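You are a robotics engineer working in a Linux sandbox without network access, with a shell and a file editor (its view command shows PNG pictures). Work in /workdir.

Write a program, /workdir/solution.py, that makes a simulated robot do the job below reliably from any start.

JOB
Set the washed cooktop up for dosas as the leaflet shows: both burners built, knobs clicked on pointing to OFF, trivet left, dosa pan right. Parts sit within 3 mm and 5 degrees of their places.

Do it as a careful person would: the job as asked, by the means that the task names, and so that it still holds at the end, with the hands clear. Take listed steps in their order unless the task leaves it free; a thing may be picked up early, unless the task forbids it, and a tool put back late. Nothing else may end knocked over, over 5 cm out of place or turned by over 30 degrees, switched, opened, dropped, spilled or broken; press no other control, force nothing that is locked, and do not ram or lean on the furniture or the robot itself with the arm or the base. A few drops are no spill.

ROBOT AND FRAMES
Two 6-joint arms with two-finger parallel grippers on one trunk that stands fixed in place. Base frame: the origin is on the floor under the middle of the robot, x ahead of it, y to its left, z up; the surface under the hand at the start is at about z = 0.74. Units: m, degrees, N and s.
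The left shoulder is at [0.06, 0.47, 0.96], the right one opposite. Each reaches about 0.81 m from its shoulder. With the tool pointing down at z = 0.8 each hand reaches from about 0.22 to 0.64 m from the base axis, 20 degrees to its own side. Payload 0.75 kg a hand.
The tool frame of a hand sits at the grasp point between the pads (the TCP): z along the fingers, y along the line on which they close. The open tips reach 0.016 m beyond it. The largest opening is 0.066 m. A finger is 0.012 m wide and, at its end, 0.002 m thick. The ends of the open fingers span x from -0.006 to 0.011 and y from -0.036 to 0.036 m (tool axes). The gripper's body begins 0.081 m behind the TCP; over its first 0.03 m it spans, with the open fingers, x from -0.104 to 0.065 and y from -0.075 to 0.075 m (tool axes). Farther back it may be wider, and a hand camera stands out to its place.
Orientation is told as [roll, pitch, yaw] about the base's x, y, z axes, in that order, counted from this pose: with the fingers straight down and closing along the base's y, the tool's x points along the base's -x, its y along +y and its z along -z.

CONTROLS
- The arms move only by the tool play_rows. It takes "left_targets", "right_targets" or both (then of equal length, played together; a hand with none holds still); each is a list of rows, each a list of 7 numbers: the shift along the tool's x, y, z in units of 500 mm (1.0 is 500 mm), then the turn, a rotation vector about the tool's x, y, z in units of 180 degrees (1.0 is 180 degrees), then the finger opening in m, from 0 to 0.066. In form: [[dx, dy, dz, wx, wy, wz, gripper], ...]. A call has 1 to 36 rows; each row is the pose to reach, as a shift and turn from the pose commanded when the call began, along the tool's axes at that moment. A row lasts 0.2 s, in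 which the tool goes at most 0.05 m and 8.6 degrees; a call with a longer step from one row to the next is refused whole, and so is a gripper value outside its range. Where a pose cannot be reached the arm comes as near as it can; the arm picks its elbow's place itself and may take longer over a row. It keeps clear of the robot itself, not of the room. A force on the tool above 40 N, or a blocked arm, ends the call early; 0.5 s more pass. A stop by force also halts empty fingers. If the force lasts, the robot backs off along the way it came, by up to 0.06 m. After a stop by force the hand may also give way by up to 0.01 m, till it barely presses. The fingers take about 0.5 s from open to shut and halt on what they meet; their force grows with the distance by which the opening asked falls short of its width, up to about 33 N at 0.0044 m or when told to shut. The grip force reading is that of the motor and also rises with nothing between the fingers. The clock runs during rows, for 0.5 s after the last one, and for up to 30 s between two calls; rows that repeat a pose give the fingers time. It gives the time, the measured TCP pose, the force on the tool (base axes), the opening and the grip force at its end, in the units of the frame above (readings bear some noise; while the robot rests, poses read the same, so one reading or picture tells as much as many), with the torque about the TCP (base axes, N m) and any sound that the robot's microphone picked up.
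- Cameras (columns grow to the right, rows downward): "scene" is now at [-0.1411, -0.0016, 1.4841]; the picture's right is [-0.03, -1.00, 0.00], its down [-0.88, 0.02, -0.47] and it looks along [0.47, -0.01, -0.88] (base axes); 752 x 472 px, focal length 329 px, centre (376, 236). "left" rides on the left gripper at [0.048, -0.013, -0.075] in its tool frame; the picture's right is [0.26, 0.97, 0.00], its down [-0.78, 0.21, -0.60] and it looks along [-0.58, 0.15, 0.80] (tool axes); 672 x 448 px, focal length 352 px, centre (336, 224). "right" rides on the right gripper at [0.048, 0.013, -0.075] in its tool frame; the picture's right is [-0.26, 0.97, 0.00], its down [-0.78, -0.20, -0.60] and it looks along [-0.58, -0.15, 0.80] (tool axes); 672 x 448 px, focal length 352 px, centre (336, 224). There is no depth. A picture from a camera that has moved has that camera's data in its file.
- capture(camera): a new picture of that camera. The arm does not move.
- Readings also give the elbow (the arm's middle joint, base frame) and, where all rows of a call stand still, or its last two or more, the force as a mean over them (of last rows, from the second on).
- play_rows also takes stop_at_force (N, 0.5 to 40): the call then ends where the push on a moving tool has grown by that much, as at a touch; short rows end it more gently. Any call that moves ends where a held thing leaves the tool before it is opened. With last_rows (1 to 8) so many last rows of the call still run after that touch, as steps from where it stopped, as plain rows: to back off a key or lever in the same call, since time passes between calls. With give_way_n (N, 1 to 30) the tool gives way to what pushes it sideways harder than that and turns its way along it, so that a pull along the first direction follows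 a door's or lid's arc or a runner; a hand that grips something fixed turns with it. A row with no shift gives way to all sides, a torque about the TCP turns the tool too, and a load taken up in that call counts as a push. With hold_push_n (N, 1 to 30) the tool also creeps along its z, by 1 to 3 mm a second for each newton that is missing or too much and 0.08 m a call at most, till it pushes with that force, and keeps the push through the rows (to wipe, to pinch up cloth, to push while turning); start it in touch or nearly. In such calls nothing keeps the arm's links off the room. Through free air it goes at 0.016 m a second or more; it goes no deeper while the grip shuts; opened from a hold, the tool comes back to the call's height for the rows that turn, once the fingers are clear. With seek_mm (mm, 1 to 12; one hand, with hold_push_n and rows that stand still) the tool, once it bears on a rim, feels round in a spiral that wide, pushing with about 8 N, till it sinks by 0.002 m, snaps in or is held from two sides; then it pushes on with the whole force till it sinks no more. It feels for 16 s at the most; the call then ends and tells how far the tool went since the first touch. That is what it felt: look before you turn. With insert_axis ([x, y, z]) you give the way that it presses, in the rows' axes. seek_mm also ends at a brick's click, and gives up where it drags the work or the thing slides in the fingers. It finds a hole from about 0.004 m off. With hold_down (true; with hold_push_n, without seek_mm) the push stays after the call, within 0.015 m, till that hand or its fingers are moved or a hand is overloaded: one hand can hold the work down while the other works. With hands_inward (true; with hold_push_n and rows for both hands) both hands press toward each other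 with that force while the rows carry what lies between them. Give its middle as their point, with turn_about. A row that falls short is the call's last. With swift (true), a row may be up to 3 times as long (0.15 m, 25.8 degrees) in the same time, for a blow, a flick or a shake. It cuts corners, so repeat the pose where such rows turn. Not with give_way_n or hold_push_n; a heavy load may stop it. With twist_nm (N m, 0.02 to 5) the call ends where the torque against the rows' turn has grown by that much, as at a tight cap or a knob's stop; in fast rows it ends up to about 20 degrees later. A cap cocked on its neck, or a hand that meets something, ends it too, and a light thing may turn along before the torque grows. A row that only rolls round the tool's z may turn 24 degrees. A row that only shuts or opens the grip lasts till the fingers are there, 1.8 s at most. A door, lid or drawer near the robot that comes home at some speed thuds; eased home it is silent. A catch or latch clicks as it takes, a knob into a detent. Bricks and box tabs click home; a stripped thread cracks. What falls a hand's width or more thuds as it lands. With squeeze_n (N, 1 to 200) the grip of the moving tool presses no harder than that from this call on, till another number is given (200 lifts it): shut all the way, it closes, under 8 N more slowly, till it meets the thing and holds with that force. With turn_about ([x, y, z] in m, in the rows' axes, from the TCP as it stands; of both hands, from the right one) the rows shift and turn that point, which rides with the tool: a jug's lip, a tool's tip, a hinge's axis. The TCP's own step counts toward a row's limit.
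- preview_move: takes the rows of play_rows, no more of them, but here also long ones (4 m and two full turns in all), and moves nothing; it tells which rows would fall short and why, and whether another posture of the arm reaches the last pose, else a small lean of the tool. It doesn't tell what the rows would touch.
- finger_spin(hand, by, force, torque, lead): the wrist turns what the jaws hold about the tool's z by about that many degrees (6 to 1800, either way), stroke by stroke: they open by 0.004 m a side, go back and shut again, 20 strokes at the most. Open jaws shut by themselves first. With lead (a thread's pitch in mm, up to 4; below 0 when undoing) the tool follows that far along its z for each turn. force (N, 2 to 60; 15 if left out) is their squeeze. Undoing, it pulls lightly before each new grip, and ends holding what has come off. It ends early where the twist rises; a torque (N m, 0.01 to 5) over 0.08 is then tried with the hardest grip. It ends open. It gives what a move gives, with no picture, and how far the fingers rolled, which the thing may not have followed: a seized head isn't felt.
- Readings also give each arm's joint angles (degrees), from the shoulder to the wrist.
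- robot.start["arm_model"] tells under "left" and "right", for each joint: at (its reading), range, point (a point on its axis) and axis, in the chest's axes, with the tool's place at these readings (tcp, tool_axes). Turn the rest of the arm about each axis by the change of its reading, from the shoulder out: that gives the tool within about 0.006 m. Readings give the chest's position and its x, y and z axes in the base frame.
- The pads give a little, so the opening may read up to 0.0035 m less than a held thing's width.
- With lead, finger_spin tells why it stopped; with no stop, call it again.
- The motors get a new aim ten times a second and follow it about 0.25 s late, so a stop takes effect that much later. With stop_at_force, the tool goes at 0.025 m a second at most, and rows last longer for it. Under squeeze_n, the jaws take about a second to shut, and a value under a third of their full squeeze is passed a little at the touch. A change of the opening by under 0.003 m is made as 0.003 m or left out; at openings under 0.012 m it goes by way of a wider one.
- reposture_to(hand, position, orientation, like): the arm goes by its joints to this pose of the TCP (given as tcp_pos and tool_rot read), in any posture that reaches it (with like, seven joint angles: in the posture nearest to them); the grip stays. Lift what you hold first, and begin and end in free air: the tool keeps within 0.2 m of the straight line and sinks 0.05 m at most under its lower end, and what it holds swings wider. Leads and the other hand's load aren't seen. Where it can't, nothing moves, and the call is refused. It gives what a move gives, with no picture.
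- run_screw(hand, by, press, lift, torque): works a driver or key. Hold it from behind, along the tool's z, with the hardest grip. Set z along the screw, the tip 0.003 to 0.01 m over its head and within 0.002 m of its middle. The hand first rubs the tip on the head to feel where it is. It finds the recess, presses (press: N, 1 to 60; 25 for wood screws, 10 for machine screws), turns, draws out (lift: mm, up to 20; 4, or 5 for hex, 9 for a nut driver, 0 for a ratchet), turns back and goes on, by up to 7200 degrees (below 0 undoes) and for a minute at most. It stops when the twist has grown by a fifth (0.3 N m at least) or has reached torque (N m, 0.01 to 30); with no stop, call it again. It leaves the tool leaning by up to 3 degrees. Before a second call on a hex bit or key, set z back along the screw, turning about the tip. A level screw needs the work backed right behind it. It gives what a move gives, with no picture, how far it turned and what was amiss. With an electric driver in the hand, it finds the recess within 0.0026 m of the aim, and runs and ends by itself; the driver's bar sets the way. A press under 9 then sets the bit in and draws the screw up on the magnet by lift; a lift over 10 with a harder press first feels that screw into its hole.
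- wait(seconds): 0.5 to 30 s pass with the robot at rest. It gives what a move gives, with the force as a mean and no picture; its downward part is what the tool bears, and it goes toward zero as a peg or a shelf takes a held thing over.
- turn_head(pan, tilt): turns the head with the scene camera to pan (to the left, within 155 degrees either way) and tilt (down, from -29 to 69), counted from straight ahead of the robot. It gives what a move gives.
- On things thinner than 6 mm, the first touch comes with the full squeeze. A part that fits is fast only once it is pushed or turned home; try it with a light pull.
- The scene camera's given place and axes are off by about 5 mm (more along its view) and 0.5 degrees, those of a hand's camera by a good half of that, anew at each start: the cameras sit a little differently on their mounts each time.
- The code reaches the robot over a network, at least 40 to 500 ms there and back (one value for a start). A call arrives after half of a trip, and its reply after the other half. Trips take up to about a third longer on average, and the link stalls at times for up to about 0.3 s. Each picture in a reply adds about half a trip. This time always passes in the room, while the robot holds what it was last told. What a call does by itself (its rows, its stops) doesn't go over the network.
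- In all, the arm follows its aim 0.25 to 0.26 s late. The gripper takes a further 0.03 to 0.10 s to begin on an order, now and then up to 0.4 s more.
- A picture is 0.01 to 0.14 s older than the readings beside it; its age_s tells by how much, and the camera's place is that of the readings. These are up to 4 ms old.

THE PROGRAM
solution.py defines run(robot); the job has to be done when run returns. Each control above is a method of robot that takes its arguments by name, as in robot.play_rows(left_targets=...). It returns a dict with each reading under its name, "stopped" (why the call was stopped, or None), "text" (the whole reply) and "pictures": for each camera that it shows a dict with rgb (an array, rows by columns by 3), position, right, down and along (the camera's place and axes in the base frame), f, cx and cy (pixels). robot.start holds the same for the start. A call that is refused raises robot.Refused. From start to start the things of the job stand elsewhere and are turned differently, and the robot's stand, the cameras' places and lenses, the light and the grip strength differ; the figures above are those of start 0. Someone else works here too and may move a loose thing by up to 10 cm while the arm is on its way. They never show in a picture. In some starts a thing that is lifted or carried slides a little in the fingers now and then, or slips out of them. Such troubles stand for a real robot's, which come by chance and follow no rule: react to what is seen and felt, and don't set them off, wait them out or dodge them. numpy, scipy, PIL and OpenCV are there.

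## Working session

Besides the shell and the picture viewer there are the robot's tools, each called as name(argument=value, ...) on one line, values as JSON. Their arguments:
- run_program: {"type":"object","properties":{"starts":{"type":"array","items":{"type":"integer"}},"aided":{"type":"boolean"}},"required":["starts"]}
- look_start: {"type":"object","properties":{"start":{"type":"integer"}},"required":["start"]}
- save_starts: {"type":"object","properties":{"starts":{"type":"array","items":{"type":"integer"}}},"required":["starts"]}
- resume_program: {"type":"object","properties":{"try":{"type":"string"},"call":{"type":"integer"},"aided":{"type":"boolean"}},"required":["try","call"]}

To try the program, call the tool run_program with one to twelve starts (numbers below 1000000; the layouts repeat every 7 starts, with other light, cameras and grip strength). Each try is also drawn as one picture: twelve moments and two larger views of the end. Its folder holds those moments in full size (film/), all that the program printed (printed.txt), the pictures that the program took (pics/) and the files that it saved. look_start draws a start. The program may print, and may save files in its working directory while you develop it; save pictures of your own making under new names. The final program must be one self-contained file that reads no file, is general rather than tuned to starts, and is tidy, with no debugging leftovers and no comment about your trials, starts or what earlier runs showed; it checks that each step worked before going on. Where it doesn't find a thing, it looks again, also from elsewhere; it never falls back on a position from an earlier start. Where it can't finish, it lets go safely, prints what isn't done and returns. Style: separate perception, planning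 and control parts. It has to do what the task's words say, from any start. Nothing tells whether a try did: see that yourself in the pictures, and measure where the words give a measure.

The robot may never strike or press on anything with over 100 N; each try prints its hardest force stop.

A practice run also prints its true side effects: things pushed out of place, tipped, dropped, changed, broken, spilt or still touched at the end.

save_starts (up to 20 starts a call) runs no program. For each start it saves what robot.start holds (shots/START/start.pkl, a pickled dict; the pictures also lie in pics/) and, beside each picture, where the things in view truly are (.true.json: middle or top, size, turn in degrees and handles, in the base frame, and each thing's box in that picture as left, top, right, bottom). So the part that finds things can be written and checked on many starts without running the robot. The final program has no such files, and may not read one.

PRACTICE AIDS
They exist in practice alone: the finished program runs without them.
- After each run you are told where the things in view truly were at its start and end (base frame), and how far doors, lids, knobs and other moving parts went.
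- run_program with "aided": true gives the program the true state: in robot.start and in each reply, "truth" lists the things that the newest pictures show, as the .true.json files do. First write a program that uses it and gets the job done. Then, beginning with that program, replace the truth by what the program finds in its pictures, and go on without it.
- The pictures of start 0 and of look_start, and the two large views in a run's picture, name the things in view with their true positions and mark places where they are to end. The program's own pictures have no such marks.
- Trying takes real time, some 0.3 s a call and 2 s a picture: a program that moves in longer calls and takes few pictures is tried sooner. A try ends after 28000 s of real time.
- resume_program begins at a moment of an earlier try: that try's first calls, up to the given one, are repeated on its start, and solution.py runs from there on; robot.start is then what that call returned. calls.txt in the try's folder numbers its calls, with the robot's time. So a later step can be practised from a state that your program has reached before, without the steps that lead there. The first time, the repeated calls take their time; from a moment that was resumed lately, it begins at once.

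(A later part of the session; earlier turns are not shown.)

```bash
cd /workdir/dev && cat p5_world.py p6_search.py
```

```text
from p4_shapes import *  #dev

# ======================================================================================
# Perception 3: one Kalman filter for the poses of the things and the errors of arms and cameras.
# ======================================================================================

FIT_FLOOR = spread(0.15, 0.05)


def leeway(shape, shift_mm, lean_deg, yaw_deg):
    """The spread of a part's pose; a round part's yaw doesn't matter."""
    return spread(shift_mm, (lean_deg, lean_deg, yaw_deg if shape.period else 0.05))


class HeadCamera:
    name, least_merit = "scene", 1.3
    prior = spread((5, 5, 8), 0.5)

    def __init__(self):
        self.errors = np.zeros(6)

    def viewpoint(self, picture, errors):
        return picture.camera @ nudge(errors)


class Hand:
    """Where a hand and its camera truly are. `errors` holds the joints' zero offsets, the flex of shoulder
    and elbow, fixed nudges of the arm's foot and tool, and a nudge that only holds near the present posture."""
    least_merit = 1.15
    FOOT, TOOL, LOCAL = slice(8, 14), slice(14, 20), slice(20, 26)
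    LOCAL_SPREAD = spread(0.45, 0.15)
    prior = block_diag(np.diag([1.5, 1.3, 1.3, 2.5, 2.5, 3.2, 0.25, 0.3]) ** 2,
                       spread((3, 3, 2), 0.1), spread(0.8, 0.25), LOCAL_SPREAD)

    def __init__(self, name, start):
        self.name, self.side = name, SIDES[name]
        self.linkage = Linkage(self.side, np.add(start["chest position"], start["arm_model"][name]["point"][1]))
        self.told_mount = inverse(read_tool(start, name)) @ Picture(start["pictures"][name]).camera
        self.mount = nominal_mount(self.side)
        self.errors = np.zeros(len(self.prior))
        self.last_joints = np.zeros(6)

    def offsets(self, joints, errors):
        return errors[:6] + np.r_[0, errors[6:8], 0, 0, 0] * gravity_sag(joints)

    def tool(self, joints, errors=None):
        errors = self.errors if errors is None else errors
        ideal = self.linkage.tool(joints + self.offsets(joints, errors))
        return nudge(errors[self.FOOT]) @ ideal @ nudge(errors[self.TOOL] + errors[self.LOCAL])

    def joints_for(self, tool):
        """The joint readings at which the hand truly has this pose."""
        foot, tip = nudge(self.errors[self.FOOT]), nudge(self.errors[self.TOOL] + self.errors[self.LOCAL])
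        ideal = self.linkage.joints(inverse(foot) @ tool @ inverse(tip))
        return ideal - self.offsets(ideal, self.errors)

    def joints_in(self, picture):
        return self.linkage.joints(picture.camera @ inverse(self.told_mount))

    def viewpoint(self, picture, errors):
        return self.tool(self.joints_in(picture), errors) @ self.mount

    def find_mount(self, pictures, gap):
        """Fits the camera's seat to the fingers, which stay dark while the background changes."""
        backdrop = pictures[0].with_pixels(np.percentile([picture.rgb for picture in pictures], 80, axis=0))
        expected = inverse(nominal_mount(self.side))
        covariance = carry_spread(MOUNT_SPREAD, inverse(expected))
        fit = locate(backdrop, Fingers(gap), expected, covariance, count=6)
        for _ in range(2):
            fit = refine(backdrop, Fingers(gap), fit.pose, expected, covariance, reaches=(8, 5, 3, 2, 1.5, 1.5))
        log("mount", self.name, fit.support, difference(inverse(expected), inverse(fit.pose)) / U6)  #dev
        if fit.support > 0.6:
            self.mount = inverse(fit.pose)
        return fit.support > 0.6


def read_tool(readings, name):
    rotation = Rotation.from_euler("xyz", readings[name + "_tool_rot"], degrees=True).as_matrix()
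    return pose(readings[name + "_tcp_pos"], rotation @ FINGERS_DOWN)


@dataclass(eq=False)
class Thing:
    """`pose` is in the base frame (None while unknown), but in the tool frame while a hand holds it."""
    shape: object
    pose: np.ndarray = None
    holder: Hand = None
    prior = np.zeros((6, 6))


@dataclass
class View:
    picture: Picture
    camera: object
    gap: float = 0.0

    @property
    def eye(self):
        return self.camera.viewpoint(self.picture, self.camera.errors)


class World:
    def __init__(self, start, shapes):
        self.head = HeadCamera()
        self.hands = {name: Hand(name, start) for name in SIDES}
        self.cooktop = Thing(Cooktop())
        self.parts = [Thing(shape) for shape in shapes]
        self.cameras = [self.head, *self.hands.values()]
        members = self.cameras + [self.cooktop] + self.parts
        ends = np.cumsum([len(member.prior) for member in members])
        self.span = {member: np.arange(end - len(member.prior), end) for member, end in zip(members, ends)}
        self.covariance = block_diag(*(member.prior for member in members))

    @property
    def table_height(self):
        return self.cooktop.pose[2, 3] - Cooktop.ABOVE_TABLE

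    def put(self, thing, where, covariance, holder=None):
        """Starts a thing's estimate afresh."""
        thing.pose, thing.holder = where, holder
        self.covariance[self.span[thing], :] = self.covariance[:, self.span[thing]] = 0
        self.loosen(thing, covariance)

    def loosen(self, thing, covariance):
        self.covariance[np.ix_(self.span[thing], self.span[thing])] += covariance

    def fade_local_error(self, hand, joints):
        kept = np.exp(-np.abs(joints - hand.last_joints).max() / 30)
        hand.last_joints = joints
        hand.errors[hand.LOCAL] *= kept
        local = self.span[hand][hand.LOCAL]
        self.covariance[local, :] *= kept
        self.covariance[:, local] *= kept
        self.covariance[np.ix_(local, local)] += (1 - kept ** 2) * hand.LOCAL_SPREAD

    def view(self, picture, camera, gap=0.0):
        if camera is not self.head:
            self.fade_local_error(camera, camera.joints_in(picture))
            picture.blocked = widened(Fingers(gap).cover(picture, inverse(camera.mount)), 4)
        return View(picture, camera, gap)

    def relative(self, view, thing, errors):
        """The thing's pose in the camera's frame."""
        if thing.holder is not None:
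            return inverse(thing.holder.mount) @ thing.pose
        return inverse(view.camera.viewpoint(view.picture, errors)) @ thing.pose

    def predict(self, view, thing):
        """Where the thing should show, how sure that is, and how it depends on the filter's state."""
        errors = view.camera.errors
        expected = self.relative(view, thing, errors)
        slopes = np.zeros((6, len(self.covariance)))
        slopes[:, self.span[thing]] = np.eye(6)
        if thing.holder is None:
            for index, step in zip(self.span[view.camera], np.eye(len(errors)) * 1e-5):
                slopes[:, index] = difference(expected, self.relative(view, thing, errors + step)) / 1e-5
        return expected, slopes @ self.covariance @ slopes.T + FIT_FLOOR, slopes

    def hidden(self, view, top, counts):
        """The pixels where the robot, or one of the things that count, may cover what ends at the height `top`."""
        mask, from_base = np.zeros_like(view.picture.blocked), inverse(view.eye)
        for other in filter(counts, [self.cooktop] + self.parts):
            if other.pose is None or other.holder not in (None, view.camera):
                continue
            placed = other.pose if other.holder is None else view.eye @ inverse(other.holder.mount) @ other.pose
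            for hull in other.shape.hulls:
                points = apply(placed, hull)
                if points[:, 2].max() > top - 0.002 and not (other is self.cooktop and top > placed[2, 3] - 0.02):
                    paint_hull(mask, view.picture, apply(from_base, points))
        if top < PLATFORM[0, 2] - 0.01:
            paint_hull(mask, view.picture, apply(from_base, PLATFORM))
        return widened(mask, 2) | view.picture.blocked

    def share_in_sight(self, view, thing):
        """How much of the thing's outline the picture should show."""
        expected = self.relative(view, thing, view.camera.errors)
        if expected[2, 3] < 0.02:
            return 0.0
        outline = thing.shape.outline(inverse(expected)[:3, 3])
        return len(Trace(view.picture, outline, expected, self.mask_for(view, thing)).pixels) / max(len(outline), 1)

    def mask_for(self, view, thing):
        expected = self.relative(view, thing, view.camera.errors)
        return self.hidden(view, (view.eye @ expected)[2, 3] + thing.shape.height, lambda other: other is not thing)

    def match(self, view, thing):
        """How well the thing's outline fits the picture, without taking anything in."""
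        return locate(view.picture, thing.shape, *self.predict(view, thing)[:2], self.mask_for(view, thing)).merit

    def observe(self, view, thing, strictness=1.0):
        """Looks for the thing where it is expected and, if it shows there, takes in what is seen."""
        expected, covariance, slopes = self.predict(view, thing)
        mask = self.mask_for(view, thing)
        fit = locate(view.picture, thing.shape, expected, covariance, mask)
        good = fit.support >= strictness * thing.shape.least_support and fit.length >= 12 and fit.surprise < 5.5
        log_fit(self, view, thing, expected, fit, mask, good)  #dev
        if not good:
            return None
        if fit.surprise > 0.5 and norm(difference(expected, fit.pose)[:3]) > 5 * MM:
            self.correct(self.covariance @ slopes.T @ np.linalg.solve(covariance, difference(expected, fit.pose)))
            expected, covariance, slopes = self.predict(view, thing)
            fit = refine(view.picture, thing.shape, fit.pose, expected, covariance, mask, (2, 1.5))
        gain = self.covariance @ slopes.T @ np.linalg.inv(covariance)
        self.correct(gain @ difference(expected, fit.pose))
        self.covariance -= gain @ (covariance - fit.covariance) @ gain.T
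        self.covariance = (self.covariance + self.covariance.T) / 2
        return fit

    def correct(self, step):
        for camera in self.cameras:
            camera.errors += step[self.span[camera]]
        for thing in [self.cooktop] + self.parts:
            if thing.pose is not None:
                thing.pose = thing.pose @ nudge(step[self.span[thing]])
from p5_world import *  #dev

# ======================================================================================
# Perception 4: searching a picture for parts whose place isn't known.
# ======================================================================================

TABLE_X, TABLE_Y, TILE = (0.15, 0.95), (-0.8, 0.7), 0.1


@dataclass
class Sighting:
    shape: Part
    pose: np.ndarray
    merit: float


def floors(world, points):
    """The height of the table or the cooktop at these points."""
    x, y, _ = apply(inverse(world.cooktop.pose), points).T
    on_top = (Cooktop.FRONT < x) & (x < Cooktop.BACK) & (np.abs(y) < Cooktop.HALF_WIDTH)
    return world.table_height + on_top * Cooktop.ABOVE_TABLE


def scan_tile(world, view, shape, middle, mask):
    """The best-matching (score, pose) of a shape within one tile of the table or the cooktop."""
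    picture, from_base = view.picture, inverse(view.eye)
    pixel_size = norm(apply(from_base, middle)) / picture.focal
    radius = int(np.clip(np.rint(3.2 * MM / pixel_size), 1, 5))
    steps = np.linspace(-TILE / 2, TILE / 2, int(TILE / (1.5 * radius * pixel_size)) + 2)
    places = middle + block(steps, steps, (0,))
    places = places[np.abs(floors(world, places) - middle[2]) < MM]
    places = places[picture.shows(picture.project(apply(from_base, places)), picture.blocked * 0, border=-60)]
    best = (0.0, None)
    for yaw in shape.scan_turns if len(places) else ():
        placed = from_base @ flat_pose(*middle, yaw)
        trace = Trace(picture, shape.outline(inverse(placed)[:3, 3]), placed, whole=True, most=90)
        if len(trace.pixels) < 8:
            continue
        pixels = picture.project(np.float32(trace.points) + np.float32((places - middle) @ from_base[:3, :3].T)[:, None])
        seen = picture.shows(pixels, mask) * trace.weight / trace.weight.sum()
        scores = (edge_strength(picture, trace, pixels, radius) * seen).sum(1) / np.maximum(seen.sum(1), 0.7)
        if scores.max() > best[0]:
            best = (scores.max(), flat_pose(*places[scores.argmax()], yaw))
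    return best


def sight(view, shape, near, mask):
    """Fits the shape close to a pose, whichever way it is turned."""
    covariance = spread((4, 4, 2), (0.6, 0.6, 8 if shape.period else 0.1))
    fits = [locate(view.picture, shape, inverse(view.eye) @ near @ flat_pose(0, 0, 0, yaw), covariance, mask, count=2)
            for yaw in range(0, shape.period or 1, 30)]
    fit = max(fits, key=lambda fit: fit.merit)
    whole = Trace(view.picture, shape.outline(inverse(fit.pose)[:3, 3]), fit.pose, whole=True).weight.sum()
    found = view.eye @ fit.pose
    merit = fit.support * min(fit.length / (0.6 * whole + 1e-6), 1) / shape.least_support
    return Sighting(shape, flat_pose(*found[:2, 3], near[2, 3], yaw_of(found)), merit)


def search(world, view, shape, near=None, reach=0.17, count=4):
    """Sightings of a shape anywhere in the picture, or within `reach` of a point."""
    tiles = block(np.arange(*TABLE_X, TILE), np.arange(*TABLE_Y, TILE), (0,)) + [TILE / 2, TILE / 2, 0]
    if near is not None:
        tiles = tiles[np.hypot(*(tiles - near)[:, :2].T) < reach + TILE / 2]
    levels = {height: world.hidden(view, height + shape.height, lambda thing: thing is world.cooktop)
              for height in (world.table_height, world.cooktop.pose[2, 3])}
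    peaks = [(*scan_tile(world, view, shape, tile + height * UP, mask), mask)
             for tile in tiles for height, mask in levels.items()
             if norm(tile + height * UP - view.eye[:3, 3]) < 14 * shape.radius + 0.6]
    tried, sightings = [], []
    for score, where, mask in sorted(peaks, key=lambda peak: -peak[0]):
        if score < 0.2 or len(tried) == count or taken(world, shape, where):
            continue
        if all(norm((where - other)[:3, 3]) > 0.015 for other in tried):
            found = sight(view, shape, where, mask)
            tried.append(found.pose)
            log("  sighting", shape.name, found.pose[:3, 3] / MM, score, found.merit)  #dev
            rivals = {type(part.shape): part.shape for part in world.parts
                      if 0.7 < part.shape.radius / shape.radius < 1.4 and type(part.shape) is not type(shape)}
            if found.merit >= view.camera.least_merit and all(
                    sight(view, rival, found.pose, mask).merit < found.merit for rival in rivals.values()):
                sightings.append(found)
    return sorted(sightings, key=lambda sighting: -sighting.merit)


def taken(world, shape, where):
    """Whether a known part already lies there."""
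    return any(norm((part.pose - where)[:2, 3]) < 0.55 * (part.shape.radius + shape.radius)
               and (type(part.shape) is type(shape) or abs(part.pose[2, 3] - where[2, 3]) < 0.004)
               for part in world.parts if part.pose is not None and part.holder is None)


def discover(world, view, near=None):
    """Searches a picture for the parts that are missing."""
    for kind in dict.fromkeys(type(part.shape) for part in world.parts if part.pose is None):
        missing = [part for part in world.parts if part.pose is None and type(part.shape) is kind]
        for sighting in search(world, view, missing[0].shape, near, count=2 + len(missing)):
            if missing and not taken(world, sighting.shape, sighting.pose):
                world.put(missing[0], sighting.pose, leeway(sighting.shape, (8, 8, 1.5), 0.4, 4))
                if world.observe(view, missing[0]):
                    log("found", sighting.shape.name, missing[0].pose[:3, 3] / MM, yaw_of(missing[0].pose), sighting.merit)  #dev
                    missing.pop(0)
                else:
                    missing[0].pose = None
```

```bash
cd /workdir/dev && cat p7_paths.py p8_grips.py
```

```text
from p6_search import *  #dev

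# ======================================================================================
# Planning 1: what stands in the way, and paths that keep clear of it.
# ======================================================================================

OPEN = 0.066


def lattice(xs, ys, zs, step=0.015):
    axes = [np.linspace(low, high, int(np.ceil((high - low) / step)) + 1) for low, high in (xs, ys, zs)]
    return block(*axes)


def shell(xs, ys, zs):
    points = lattice(xs, ys, zs)
    return points[np.isclose(points[:, :, None], np.array([xs, ys, zs])).any((1, 2))]


BODY = np.vstack([shell((-0.104, 0.065), (-0.075, 0.075), (-0.115, -0.081)),
                  shell((0.03, 0.07), (-0.035, 0.035), (-0.1, -0.066)),
                  lattice((-0.11, 0.07), (-0.06, 0.06), (-0.15, -0.15), 0.03),
                  lattice((-0.05, 0.05), (-0.05, 0.05), (-0.24, -0.24), 0.05)])


def finger_points(gap):
    """Points along the edges of both fingers, in the tool frame."""
    tip = np.array([(-0.6, 0, 16), (9, 0, 16), (9, 2.5, 16), (-0.6, 2.5, 16)])
    root = np.array([(-21, 5, -40), (21, 5, -40), (21, 27, -40), (-21, 27, -40)])
    points = np.vstack([tip + share * (root - tip) for share in (0, 0.1, 0.2, 0.35, 0.5, 0.75, 1, 1.25)])
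    return np.vstack([Fingers(gap).points(points, side) for side in (-1, 1)])


class Relief:
    """The height of the table and of all that stands on it, as a map."""
    CELL, CORNER, SIZE = 0.0025, np.array([-0.3, -1.0]), (600, 800)

    def __init__(self, world, without=()):
        cooktop = world.cooktop.pose
        self.heights = np.full(self.SIZE, world.table_height, np.float32)
        self.paint(apply(cooktop, Cooktop.hulls[0]))
        for y in (-Cooktop.BURNER_Y, Cooktop.BURNER_Y):
            self.paint(apply(cooktop, rim_points(Cooktop.WELL_RADIUS, Cooktop.SOCKET_TOP, 40, (0, y))), sunk=True)
            self.paint(apply(cooktop, rim_points(0.004, 0.017, 8, (Cooktop.DIAL_X, y))))
        for hull in Cooktop.SURROUNDINGS:
            self.paint(apply(cooktop, hull))
        for hull in (PLATFORM, *ARM_BASES):
            self.paint(hull)
        for part in world.parts:
            if part.pose is not None and part.holder is None and part not in without:
                for hull in part.shape.hulls:
                    self.paint(apply(part.pose, hull))
        self._widened = {}

    def cells(self, points):
        return np.rint((points[..., :2] - self.CORNER) / self.CELL).astype(np.int32)

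    def paint(self, hull, sunk=False):
        cells = self.cells(hull).clip(0, np.subtract(self.SIZE, 1))
        low, high = cells.min(0), cells.max(0) + 1
        patch, top = self.heights[low[0]:high[0], low[1]:high[1]], hull[:, 2].max()
        mask = np.zeros(patch.shape, np.uint8)
        cv2.fillConvexPoly(mask, cv2.convexHull(np.int32((cells - low)[:, ::-1])), 1)
        patch[(mask > 0) & (sunk | (patch < top))] = top

    def above(self, points, berth):
        """The points' heights over the highest thing within `berth` of each."""
        radius = round(berth / self.CELL)
        if radius not in self._widened:
            self._widened[radius] = widened(self.heights, radius)
        cells = self.cells(points).clip(0, np.subtract(self.SIZE, 1))
        return points[..., 2] - self._widened[radius][cells[..., 0], cells[..., 1]]


def leg_through(hand, tools):
    """The joints through tool poses that lie close together, or None if they leave the arm's range."""
    leg = [hand.joints_for(tool) for tool in tools]
    margins = [joint_margin(joints) for joints in leg]
    if not min(margins) > min(margins[0] - 2, -4) or np.abs(np.diff(leg, axis=0)).max() > 60:
        return None
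    return np.array(leg)


def straight(hand, first, last):
    shift, rotation = last[:3, 3] - first[:3, 3], turn_vector(first[:3, :3].T @ last[:3, :3])
    shares = np.linspace(0, 1, 2 + int(norm(shift) / 0.02 + norm(rotation) / 0.15))
    return leg_through(hand, [pose(first[:3, 3] + s * shift, first[:3, :3] @ turn(s * rotation)) for s in shares])


def sweep(hand, first, last, level=None):
    """The joints from one pose to another at an even height. A tool direction `level` stays upright."""
    ends = [hand.joints_for(first), hand.joints_for(last)]
    if joint_margin(ends[1]) < -4:
        return None
    leg = []
    for share in np.linspace(0, 1, 3 + int(np.abs(ends[1] - ends[0]).max() / 5)):
        joints = ends[0] + share * (ends[1] - ends[0])
        tool = hand.tool(joints)
        if level is not None:
            wrist = apply(tool, (0, 0, -HAND))
            axes = turn(np.cross(tool[:3, :3] @ level, UP)) @ tool[:3, :3]
            tool = pose(wrist + HAND * axes[:, 2], axes)
        tool[2, 3] = first[2, 3] + share * (last[2, 3] - first[2, 3])
        evened = hand.joints_for(tool)
        leg.append(evened if joint_margin(evened) > -4 and np.abs(evened - joints).max() < 40 else joints)
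    return np.array(leg)


def raised(hand, tool, height):
    """The pose lifted to a height, and drawn toward the shoulder where that is out of reach."""
    lifted = shifted(tool, UP * max(height - tool[2, 3], 0))
    inward = unit(hand.linkage.shoulder - apply(lifted, (0, 0, -HAND))) * [1, 1, 0]
    for back in np.arange(0, 0.1, 0.01):
        if joint_margin(hand.joints_for(shifted(lifted, back * inward))) > 0:
            return shifted(lifted, back * inward)
    return lifted


def route(hand, relief, first, last, carried=None, clearance=0.02):
    """Legs that lead up, across as low as is clear, and down again; None if there are none."""
    points, level = np.vstack([BODY, finger_points(OPEN)]), None
    if carried is not None:
        points, level = np.vstack([points, apply(carried.pose, carried.shape.skin)]), carried.pose[:3, 2]
    height = min(first[2, 3], last[2, 3])
    while height < 1.25:
        start, end = raised(hand, first, height), raised(hand, last, height)
        legs = [straight(hand, first, start), sweep(hand, start, end, level), straight(hand, end, last)]
        if any(leg is None for leg in legs):
            return None
        between = np.vstack([legs[1], (legs[1][1:] + legs[1][:-1]) / 2])
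        room = min(relief.above(apply(hand.tool(joints), points), 0.015).min() for joints in between)
        if room >= clearance:
            return legs
        height += np.clip(clearance - room, 0.01, 0.03)
    return None


def tool_facing(heading, tilt, spin):
    """Tool axes with the fingers leaning by `tilt` toward `heading`, then rolled by `spin`."""
    return rot_z(heading) @ rot_y(-tilt) @ rot_z(spin) @ FINGERS_DOWN


def heading_to(hand, point):
    x, y = point[:2] - hand.linkage.shoulder[:2]
    return math.atan2(y, x) / DEG


def viewpoints(hand, relief, target, distance, elevation=80, heading=None):
    """Tool poses, best first, from which the camera sees a point clear of the fingers."""
    sight = hand.mount[:3, :3] @ unit(np.array([0, -0.12, 1]))
    points, found = np.vstack([BODY, finger_points(OPEN)]), []
    for tilt in range(-30, 61, 10):
        for spin in range(-165, 166, 15):
            axes = tool_facing(heading_to(hand, target), tilt, spin)
            way = axes @ sight
            tool = pose(target - distance * way - axes @ hand.mount[:3, 3], axes)
            margin = joint_margin(hand.joints_for(tool))
            if margin > 3 and relief.above(apply(tool, points), 0.02).min() > 0.03:
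                cost = abs(math.asin(-way[2]) / DEG - elevation) + 0.04 * abs(spin) + max(12 - margin, 0)
                if heading is not None:
                    cost += 0.3 * abs(wrap(math.atan2(way[1], way[0]) / DEG - heading))
                found.append((cost, tool))
    return [tool for _, tool in sorted(found, key=lambda entry: entry[0])]
from p7_paths import *  #dev

# ======================================================================================
# Planning 2: which hand takes a part, how, and where it puts it.
# ======================================================================================

FINGERTIP, HALF_TIP = np.array([0.0042, 0.0, 0.016]), 0.0048
NEAR, FAR = 0.04, 0.12  # how far the hand stands back from a grip to look at the part


@dataclass
class Grip:
    """Tool poses in a part's frame: those it goes through in `taking` the part, the one it has while `holding`
    it, and the one for `leaving` it at its place. It holds at the gap `width` and comes and goes with `opening`."""
    taking: list
    holding: np.ndarray
    leaving: np.ndarray
    width: float
    opening: float
    cost: float

    def turned(self, angle):
        spin = flat_pose(0, 0, 0, angle)
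        return replace(self, taking=[spin @ tool for tool in self.taking], holding=spin @ self.holding,
                       leaving=spin @ self.leaving)


def backed(tool, distance):
    return shifted(tool, -distance * tool[:3, 2])


def grips(point, heading, width, opening, tilts, lean=0.0, depth=0.0, cost=0.0):
    """Grips across `heading`, tilted about the closing line and leaning along it; lengths in mm.
    The fingertips go `depth` past the point or, with no depth, down to its height."""
    found = []
    for tilt in tilts:
        for spin in (0, 180):
            axes = rot_z(heading) @ rot_x(lean) @ tool_facing(0, tilt, spin)
            tip = np.multiply(point, MM) + (depth * MM * axes[:, 2] if depth else HALF_TIP * abs(axes[2, 0]) * UP)
            tool = pose(tip - axes @ FINGERTIP, axes)
            found.append(Grip([tool], tool, tool, width * MM, opening * MM, cost + (tilt / 25) ** 2))
    return found


def rocked(grip):
    """A tray's inner lip lies flat on the table. Rocking about the inner fingertip raises the tray's near side
    and works the lip up the pad. At its place the far side lands first."""
    def raising(x, z, angle):
        return hinge(np.array([x, 0, z]) * MM, rot_y(-angle))

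    taking = [raising(46.5, 0, angle) @ grip.taking[0] for angle in np.linspace(0, 23, 7)]
    holding = raising(-60, 0, -6) @ taking[-1]
    return replace(grip, taking=taking, holding=holding, leaving=raising(-88, 12, 3.5) @ holding)


GRIPS = {
    Cup: grips((0, 0, 55), 0, 57.4, 66, range(0, 41, 5), depth=10),
    Crown: grips((0, 0, 0.5), 0, 56.8, 66, range(0, 36, 5)),
    Knob: grips((0, 0, 20.5), 0, 11.4, 24, range(-24, 25, 8)),
    Tray: [rocked(grip) for grip in grips((68, 0, 0), 90, 43, 52, range(-30, 31, 5))],
    Support: grips((72, 0, 26), 0, 2.2, 18, range(-35, 36, 7), depth=10),
    Trivet: [grip for point, heading in (((48.2, -7, 0.5), 90), ((-48.4, -6, 0.5), 90), ((0, 42.7, 0.5), 0),
                                         ((0, -42.8, 0.5), 0))
             for grip in grips(point, heading, 17, 29, range(-24, 25, 8))],
    Pan: [grip.turned(angle) for angle in range(30, 151, 10)
          for grip in grips((117, 0, 15.5), 90, 3, 18, (-15, 0, 15), lean=45, depth=10)],
}


def room(relief, tool, opening):
    """How near the gripper comes to anything, but for its fingertips to what lies under them."""
    body, fingers = apply(tool, BODY), apply(tool, finger_points(opening))
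    for berth in (0.0175, 0.0125, 0.0075, 0.005, 0.0025):
        if relief.above(body, berth).min() > berth and relief.above(fingers, berth).min() > -0.008:
            return berth
    return 0.0


def posture_cost(joints):
    """Prefers postures far from the joints' ends and with a bent elbow, which is the steadier."""
    margin = joint_margin(joints)
    return np.inf if margin < 1 else (max(12 - margin, 0) / 6) ** 2 + (max(58 - joints[2], 0) / 14) ** 2


def stance_cost(hand, relief, tools, opening):
    """How awkward it is to come to the first of these tool poses and to leave from the last; infinite if impossible."""
    cost = posture_cost(hand.joints_for(tools[0]))
    if np.isfinite(cost):
        cost = (cost + posture_cost(hand.joints_for(shifted(tools[-1], 0.05 * UP)))) / 2
    if not np.isfinite(cost):
        return np.inf
    tools = [backed(tools[0], NEAR), backed(tools[0], NEAR / 2), *tools[:-1:3], tools[-1]]
    leg = leg_through(hand, tools)
    if leg is None or min(map(joint_margin, leg)) < 0:
        return np.inf
    least = min(room(relief, tool, opening) for tool in tools)
    return cost + (0.01 / least) ** 2 if least else np.inf


@dataclass
class Move:
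    hand: Hand
    grip: Grip
    goal: np.ndarray
    cost: float


class Stances:
    """For a part's pose: the cheapest of its like turns for each hand and grip, as (cost, turn)."""

    def __init__(self, relief, shape, part_pose):
        self.relief, self.shape, self.pose, self.known = relief, shape, part_pose, {}

    def cost(self, hand, grip, taking):
        tools = [self.pose @ tool for tool in (grip.taking if taking else [grip.leaving])]
        return stance_cost(hand, self.relief, tools, grip.opening)

    def best(self, hand, index, taking):
        if (hand, index, taking) not in self.known:
            grip = GRIPS[type(self.shape)][index]
            self.known[hand, index, taking] = min((self.cost(hand, grip.turned(angle), taking), angle)
                                                  for angle in range(0, 360, self.shape.period or 15))
        return self.known[hand, index, taking]


def best_move(hands, source, target):
    """The cheapest way to bring a part from one pose to another with a single grip."""
    best = Move(None, None, None, np.inf)
    for hand in hands:
        if max(norm(end.pose[:3, 3] - hand.linkage.shoulder) for end in (source, target)) > 0.85:
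            continue
        for index, grip in enumerate(GRIPS[type(source.shape)]):
            leaving, last_turn = target.best(hand, index, taking=False)
            if grip.cost + leaving < best.cost:
                taking, first_turn = source.best(hand, index, taking=True)
                if grip.cost + leaving + taking < best.cost:
                    goal = target.pose @ flat_pose(0, 0, 0, last_turn - first_turn)
                    best = Move(hand, grip.turned(first_turn), goal, grip.cost + leaving + taking)
    return best


def plan_move(world, part, goal, stopovers, detour=6.0):
    """The next move toward the goal: straight there, or to a stopover for another grip or the other hand."""
    relief, hands = Relief(world, [part]), world.hands.values()
    source, target = (Stances(relief, part.shape, end) for end in (part.pose, goal))
    best = best_move(hands, source, target)
    for stopover in stopovers if best.cost > detour + 4 else ():
        middle = Stances(relief, part.shape, stopover)
        first = best_move(hands, source, middle)
        if first.cost + detour < best.cost:
            cost = first.cost + detour + best_move(hands, middle, target).cost
            best = replace(first, cost=cost) if cost < best.cost else best
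    return best if np.isfinite(best.cost) else None
```

```bash
cd /workdir/dev && cat p9_arm.py pa_looks.py pb_hands.py
```

```text
from p8_grips import *  #dev

# ======================================================================================
# Control 1: moving the soft arms.
# ======================================================================================

JOINT_STIFFNESS = np.array([0.75, 4.6, 4.0, 0.18, 0.65, 0.18])  # N m a degree
STILL = np.array([0.07, 0.1, 0.12, 0.06, 0.06, 0.15])  # degrees; a joint that has less to go is left at rest
FAST, CARRY, SLOW, CREEP = 0.035, 0.026, 0.010, 0.004  # m a row


class Setback(Exception):
    """A step didn't go as planned; it may be tried again."""


class Link:
    """The robot's controls, with the newest readings."""

    def __init__(self, robot):
        self.robot, self.readings = robot, robot.start

    def call(self, control, **arguments):
        reply = getattr(self.robot, control)(**arguments)
        log_call(control, arguments, reply)  #dev
        if "left_tcp_pos" in reply:
            self.readings = reply
        return reply

    def capture(self, camera):
        return Picture(self.call("capture", camera=camera)["pictures"][camera])


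class Arm:
    """Leads each joint's aim ahead of where it is to be, by its sag and its friction."""

    def __init__(self, link, hand):
        self.link, self.hand, self.name = link, hand, hand.name
        self.aim = read_tool(link.readings, self.name)
        self.opening = OPEN
        self.load = 0.0
        self.bias, self.extra_friction = np.zeros(6), np.zeros(6)

    @property
    def joints(self):
        return self.hand.linkage.joints(read_tool(self.link.readings, self.name))

    @property
    def tool(self):
        return self.hand.tool(self.joints)

    @property
    def gap(self):
        return self.link.readings[self.name + "_finger_gap"]

    def reposture(self, tool):
        angles = Rotation.from_matrix(tool[:3, :3] @ FINGERS_DOWN).as_euler("xyz", degrees=True)
        like = np.insert(self.hand.linkage.joints(tool), 2, 0)
        reply = self.link.call("reposture_to", hand=self.name, position=tool[:3, 3].tolist(),
                               orientation=angles.tolist(), like=like.tolist())
        self.aim = read_tool(reply, self.name) if reply["stopped"] else tool

    def play(self, aims, **options):
        """Plays rows through these aims, in calls of the allowed length. Tells why they were stopped, if so."""
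        steps, previous = [], self.aim
        for aim in aims:
            step = difference(previous, aim)
            count = 1 + int(max(norm(step[:3]) / 0.048, norm(step[3:]) / (8.3 * DEG)))
            steps += [previous @ nudge(step * (index + 1) / count) for index in range(count)]
            previous = aim
        for first in range(0, len(steps), 36):
            chunk = steps[first:first + 36]
            rows = [[*(difference(self.aim, aim) / np.repeat([0.5, np.pi], 3)).tolist(), self.opening] for aim in chunk]
            reply = self.link.call("play_rows", **{self.name + "_targets": rows}, **options)
            self.aim = read_tool(reply, self.name) if reply["stopped"] else chunk[-1]
            if reply["stopped"]:
                return reply["stopped"]
        return None

    def yielding(self, joints, force):
        """How far the joints give under a force at the TCP."""
        return self.hand.linkage.jacobian(joints).T @ force / DEG / JOINT_STIFFNESS

    def lead(self, joints, ways):
        """How far the aim has to be ahead of joints that move these ways (1, -1, or 0 at rest)."""
        lead = ways * (joint_friction(joints) + self.extra_friction) - gravity_sag(joints) + self.bias
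        return lead + self.yielding(joints, self.load * UP) if self.load else lead

    def paced(self, leg, pace):
        """The leg's joints, one set a row, starting and ending gently."""
        tools = [self.hand.linkage.tool(joints) for joints in leg]
        steps = [difference(a, b) for a, b in zip(tools, tools[1:])]
        rows = np.cumsum([0] + [max(norm(s[:3]), 0.27 * norm(s[3:]), 1e-9) / pace for s in steps])
        count = int(np.ceil(rows[-1] + min(rows[-1], 2)))
        speeds = np.minimum(np.minimum(np.arange(count) + 1, count - np.arange(count)), 3)
        marks = np.cumsum(speeds) / speeds.sum() * rows[-1]
        return np.array([np.interp(marks, rows, column) for column in leg.T]).T

    def follow(self, legs, pace, free=True, **options):
        """Moves along legs of joints. At the end the aim lets up, so that the joints don't creep on.
        What a free move falls short by is learned for the next one."""
        if any(leg is None for leg in legs):
            raise Setback("a pose is out of reach")
        path = np.vstack([self.joints] + [self.paced(leg, pace) for leg in legs if np.ptp(leg, axis=0).max() > 0.01])
        ways, aims = np.zeros(6), []
        for index, joints in enumerate(path):
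            ahead = path[index:] - joints
            moves = np.abs(ahead) > STILL
            ways = np.where(moves.any(0), np.sign(ahead[moves.argmax(0), range(6)]), ways)
            if index == 0:
                aims.append(joints + self.lead(joints, 0.6 * ways))
            aims.append(joints + self.lead(joints, ways))
        aims += [aims[-1], aims[-1], path[-1] + self.lead(path[-1], 0)]
        if stopped := self.play(map(self.hand.linkage.tool, aims), **options):
            raise Setback(stopped)
        if free:
            short = (path[-1] - self.joints) * np.abs(ways)
            log("  short", path[-1] - self.joints, ways.astype(int), "bias", self.bias, "fr", self.extra_friction)  #dev
            self.bias = np.clip(self.bias + short - 0.8 * np.clip(short, -0.5, 0.5), -2, 2)
            self.extra_friction = np.clip(self.extra_friction + 0.1 * np.clip(short, -0.5, 0.5) * ways, -0.2, 0.4)

    def glide(self, target, pace, **options):
        self.follow([straight(self.hand, self.tool, target)], pace, **options)

    def settle(self, target, point=(0, 0, 0), tolerance=1.0 * MM, tries=5):
        """Corrects until a point of the tool is at its place, by the nimble wrist alone where that will do."""
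        allowed = np.array([tolerance, tolerance, 4 * MM, 1.5 * DEG, 1.5 * DEG, 0.7 * DEG])

        def miss(joints):
            tool = self.hand.tool(joints)
            return np.r_[apply(tool, point) - apply(target, point),
                         turn_vector(tool[:3, :3] @ target[:3, :3].T)] / allowed

        stuck = 0
        for _ in range(tries):
            joints = self.joints
            log("  settle", miss(joints) * allowed / U6)  #dev
            if norm(miss(joints)[:2]) < 1 and np.abs(miss(joints)).max() < 1:
                return
            slopes = np.array([miss(joints + 0.01 * step) - miss(joints) for step in np.eye(6)[3:]]).T / 0.01
            goal = joints - np.r_[0, 0, 0, np.linalg.lstsq(slopes, miss(joints), rcond=None)[0]]
            if np.abs(miss(goal)).max() < 0.75:
                self.follow([np.array([joints, goal])], CREEP)
            else:
                self.glide(target, CREEP)
            stuck += norm((miss(self.joints) * allowed)[:3]) > max(4 * MM, 0.75 * norm((miss(joints) * allowed)[:3]))
            if stuck == 2:
                raise Setback("the hand is blocked")
        log("  settle gave up", miss(self.joints) * allowed / U6)  #dev

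    def set_opening(self, opening, rows=3, **options):
        self.opening = float(np.clip(opening, 0, OPEN))
        return self.play([self.aim] * rows, **options)
from p9_arm import *  #dev

# ======================================================================================
# Control 2: looking.
# ======================================================================================


class Crew:
    """Both arms and the cameras, working on one picture of the world."""
    HEAD_TILT = 52
    # Poses over the cooktop for calibrating a hand: x, y toward its own side, z, tilt, spin.
    CALIBRATION = ((-0.13, 0.165, 0.10, 5, -100), (-0.13, 0.165, 0.10, 5, -15), (-0.15, 0.0, 0.12, 25, 0),
                   (-0.13, 0.165, 0.10, 5, 75), (-0.12, 0.02, 0.13, 32, 155), (-0.02, 0.135, 0.13, 35, 155))
    SURVEY = ((0.3, 0), (0.3, -0.24), (0.3, 0.24), (0.32, -0.48), (0.32, 0.48), (0.63, 0.42), (0.63, -0.42),
              (0.25, 0.1), (0.25, -0.1), (0.55, 0.1), (0.55, -0.2), (0.45, -0.62), (0.45, 0.6))

    def __init__(self, robot, shapes):
        self.link = Link(robot)
        self.world = World(robot.start, shapes)
        self.arms = [Arm(self.link, hand) for hand in self.world.hands.values()]
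        self.seated, self.last_seen = [], {}

    def rest_pose(self, arm):
        return pose((0.28, 0.52 * arm.hand.side, 1.08), tool_facing(0, 0, 0))

    def travel(self, arm, target, carried=None, without=(), pace=FAST):
        for other in self.arms:
            if other is not arm:
                self.park(other)
        self.take_route(arm, target, carried, without, pace)

    def take_route(self, arm, target, carried=None, without=(), pace=FAST):
        legs = route(arm.hand, Relief(self.world, without), arm.tool, target, carried)
        if legs is None:
            raise Setback("there is no clear way")
        arm.follow(legs, pace)

    def park(self, arm):
        if norm(arm.tool[:3, 3] - self.rest_pose(arm)[:3, 3]) > 0.06:
            self.take_route(arm, self.rest_pose(arm))

    def snap(self, arm):
        return self.world.view(self.link.capture(arm.name), arm.hand, arm.gap)

    def overview(self):
        for arm in self.arms:
            self.park(arm)
        return self.world.view(self.link.capture("scene"), self.world.head)

    def find_cooktop(self):
        for arm in self.arms:
            arm.reposture(self.rest_pose(arm))
        for tilt in (self.HEAD_TILT, self.HEAD_TILT - 8, self.HEAD_TILT + 8):
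            self.link.call("turn_head", pan=0, tilt=tilt)
            view = self.world.view(self.link.capture("scene"), self.world.head)
            self.world.put(self.world.cooktop, flat_pose(0.61, -0.03, 0.835), spread((40, 40, 3), (0.05, 0.05, 3)))
            if self.world.observe(view, self.world.cooktop):
                return view
        raise Setback("the cooktop is not in sight")

    def calibrate(self, arm):
        """Finds the camera's seat and the joints' offsets from several looks at the cooktop."""
        hand, pictures = arm.hand, []
        for x, y, z, tilt, spin in self.CALIBRATION:
            point = apply(self.world.cooktop.pose, (x, y * hand.side, z))
            tool = pose(point, tool_facing(heading_to(hand, point), tilt, spin * hand.side))
            if joint_margin(hand.joints_for(tool)) > 0:
                self.travel(arm, tool)
                pictures.append(self.link.capture(arm.name))
        if len(pictures) < 3 or not hand.find_mount(pictures, arm.gap):
            raise Setback("a hand camera can't be calibrated")
        world = self.world
        pictures.sort(key=lambda picture: -world.match(world.view(picture, hand, arm.gap), world.cooktop))
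        fits = [world.observe(world.view(picture, hand, arm.gap), world.cooktop, 1.3) for picture in pictures]
        log("calibrated", arm.name, hand.errors[:8], self.world.cooktop.pose[:3, 3] / MM)  #dev
        if sum(fit is not None for fit in fits) < 3:
            raise Setback("an arm can't be calibrated")

    def inspect(self, point, distance=0.32, elevation=80, heading=None):
        """A view of a point through the hand camera that gets there best."""
        relief = Relief(self.world)
        for arm in sorted(self.arms, key=lambda arm: norm(arm.hand.linkage.shoulder - point)):
            for tool in viewpoints(arm.hand, relief, point, distance, elevation, heading)[:3]:
                if route(arm.hand, relief, arm.tool, tool) is not None:
                    arm.opening = OPEN
                    self.travel(arm, tool)
                    return self.snap(arm)
        raise Setback("a place can't be looked at")

    def spot(self, view, part):
        """Finds a part where it is expected, or close by."""
        if self.world.observe(view, part):
            return True
        wider = leeway(part.shape, (9, 9, 4 if part.holder else 1), 6 if part.holder else 1, 7)
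        self.world.loosen(part, wider)
        if self.world.observe(view, part, strictness=1.1):
            return True
        self.world.loosen(part, -wider)
        return False

    def review(self, view):
        """Follows the loose parts that lie in plain sight; those that aren't there count as missing."""
        for part in self.world.parts:
            if part.pose is not None and part.holder is None and part not in self.seated:
                if self.world.share_in_sight(view, part) > 0.7 and not self.spot(view, part):
                    self.miss(part)

    def miss(self, part):
        log("MISSING", part.shape.name, part.pose[:3, 3] / MM)  #dev
        self.last_seen[part], part.pose, part.holder = part.pose[:3, 3], None, None

    def missing(self):
        return [part for part in self.world.parts if part.pose is None]

    def survey(self):
        """Looks for missing parts: where they were last seen, from the head, and then all over the table."""
        for part, point in list(self.last_seen.items()):
            for heading in (None, 90, -90):
                if part.pose is None:
                    point = np.r_[point[:2], floors(self.world, point[None])]
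                    discover(self.world, self.inspect(point, elevation=80 if heading is None else 65, heading=heading), point)
        self.last_seen.clear()
        if self.missing():
            discover(self.world, self.overview())
        for x, y in self.SURVEY:
            if self.missing():
                view = self.inspect(np.array([x, y, self.world.table_height]))
                self.review(view)
                discover(self.world, view)
from pa_looks import *  #dev

# ======================================================================================
# Control 3: taking a part and putting it down.
# ======================================================================================

HOVER = {Cup: 0.037, Tray: 0.012, Crown: 0.015, Knob: 0.022, Support: 0.014, Trivet: 0.01, Pan: 0.012}
WEIGHT = {Cup: 1.0, Tray: 0.5, Crown: 1.0, Knob: 0.2, Support: 1.5, Trivet: 1.5, Pan: 4.0}
FULL_SQUEEZE = 200
TUNE = dict(press=9, squeeze=16)  #dev


class Handler(Crew):
    def confirm(self, arm, part):
        if not self.spot(self.snap(arm), part):
            self.miss(part)
            raise Setback(f"the {part.shape.name} is not where it was")

    def approach(self, arm, part, grip):
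        """Comes to a stop just short of the grip, looking at the part on the way."""
        def stance(back):
            return backed(part.pose @ grip.taking[0], back)

        relief = Relief(self.world, [part])
        backs = [back for back in (FAR, 0.08) if joint_margin(arm.hand.joints_for(stance(back))) > 0
                 and all(room(relief, stance(share * back), OPEN) > 0.005 for share in (1, 0.7))]
        arm.opening = OPEN if backs else grip.opening
        for back in backs[:1]:
            self.travel(arm, stance(back))
            self.confirm(arm, part)
            arm.opening = grip.opening
            arm.glide(stance(NEAR), CARRY)
        if not backs:
            self.travel(arm, stance(NEAR))
        self.confirm(arm, part)
        if np.isinf(Stances(Relief(self.world, [part]), part.shape, part.pose).cost(arm.hand, grip, taking=True)):
            raise Setback("there is no room for the grip")
        arm.settle(stance(NEAR), FINGERTIP, tolerance=1.5 * MM)

    def rock(self, arm, part, grip):
        """Grips lightly with the fingertips pressed on the table, and rocks through the grip's poses."""
        arm.glide(backed(part.pose @ grip.taking[0], 2 * MM), SLOW)
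        arm.load = -TUNE["press"]
        arm.glide(shifted(part.pose @ grip.taking[0], -2 * MM * UP), CREEP, free=False)
        arm.set_opening(0, rows=6, squeeze_n=TUNE["squeeze"])
        log("rock from", difference(part.pose @ grip.taking[0], arm.tool) / U6, arm.gap / MM)  #dev
        start = shifted(arm.tool, -MM * UP) @ inverse(grip.taking[0])
        arm.follow([leg_through(arm.hand, [start @ tool for tool in grip.taking])], 1.5 * CREEP, free=False)
        log("rocked", difference(part.pose @ grip.taking[-1], arm.tool) / U6, arm.gap / MM)  #dev

    def take(self, arm, part, grip):
        world = self.world
        self.approach(arm, part, grip)
        log_truth(self, part, "before")  #dev
        if len(grip.taking) > 1:
            self.rock(arm, part, grip)
            held = inverse(grip.holding)
        else:
            arm.glide(shifted(part.pose @ grip.holding, -1.5 * MM * UP), SLOW, free=False)
            log("at grip", difference(part.pose @ grip.holding, arm.tool) / U6, "dz", (arm.tool - part.pose @ grip.holding)[2, 3] / MM)  #dev
            held = inverse(arm.tool) @ part.pose
        arm.set_opening(0, rows=4, squeeze_n=FULL_SQUEEZE)
        log("gap", arm.gap / MM, self.link.readings[arm.name + "_gripper_force"])  #dev
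        world.put(part, held, leeway(part.shape, 2, 4, 3), arm.hand)
        self.spot(self.snap(arm), part)
        log_truth(self, part, "closed")  #dev
        arm.load = WEIGHT[type(part.shape)]
        arm.glide(shifted(arm.tool, 0.04 * UP), SLOW)
        world.loosen(part, leeway(part.shape, 1, 4, 1))
        self.spot(self.snap(arm), part)
        log("gap", arm.gap / MM, "in hand", difference(inverse(grip.holding), part.pose) / U6, self.link.readings[arm.name + "_contact_force"])  #dev
        log_truth(self, part, "lifted")  #dev

    def put(self, arm, part, seat, grip):
        world, kind = self.world, type(part.shape)
        release = seat @ grip.leaving @ inverse(grip.holding)

        def stance(height):
            return shifted(world.cooktop.pose @ release, height * UP) @ inverse(part.pose)

        def look():
            view = self.snap(arm)
            self.spot(view, part)
            world.observe(view, world.cooktop)

        self.travel(arm, stance(HOVER[kind] + 0.025), carried=part, pace=CARRY)
        world.loosen(part, leeway(part.shape, 1, 2, 1))
        look()
        log("gap", arm.gap / MM, "in hand", difference(inverse(grip.holding), part.pose) / U6, self.link.readings[arm.name + "_contact_force"])  #dev
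        arm.glide(stance(HOVER[kind]), SLOW)
        look()
        arm.settle(stance(HOVER[kind]), part.pose[:3, 3])
        log_truth(self, part, "hover")  #dev
        arm.glide(stance(-2 * MM), SLOW if kind is Cup else CREEP, free=False)
        log("down", difference(world.cooktop.pose @ release, arm.tool @ part.pose) / U6, self.link.readings[arm.name + "_contact_force"])  #dev
        look()
        log_truth(self, part, "down")  #dev
        if kind is Knob:
            for depth in (8, 14, 20, 26):
                arm.play([shifted(arm.aim, -0.006 * UP)] * 3)
                log("press", difference(world.cooktop.pose @ release, arm.tool @ part.pose) / U6, self.link.readings[arm.name + "_contact_force"])  #dev
                look()
                log_truth(self, part, "press")  #dev
        arm.load = 0.0
        arm.glide(arm.tool, CREEP, free=False)
        world.put(part, arm.tool @ part.pose @ grip.holding @ inverse(grip.leaving), leeway(part.shape, 2, 2, 3))
        arm.set_opening(grip.opening, rows=4)
        arm.glide(backed(arm.tool, NEAR), SLOW)
        look()
        log("left at", difference(world.cooktop.pose @ seat, part.pose) / U6)  #dev
        log_truth(self, part, "left")  #dev

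    def back_off(self, arm):
        for part in self.world.parts:
            if part.holder is arm.hand:
                part.pose = arm.tool @ part.pose
                self.miss(part)
        arm.load, arm.bias = 0.0, np.zeros(6)
        if arm.opening == 0:
            arm.set_opening(arm.gap + 0.012, squeeze_n=FULL_SQUEEZE)
        if arm.tool[2, 3] < 0.9:
            arm.glide(backed(arm.tool, 0.03), SLOW)
```

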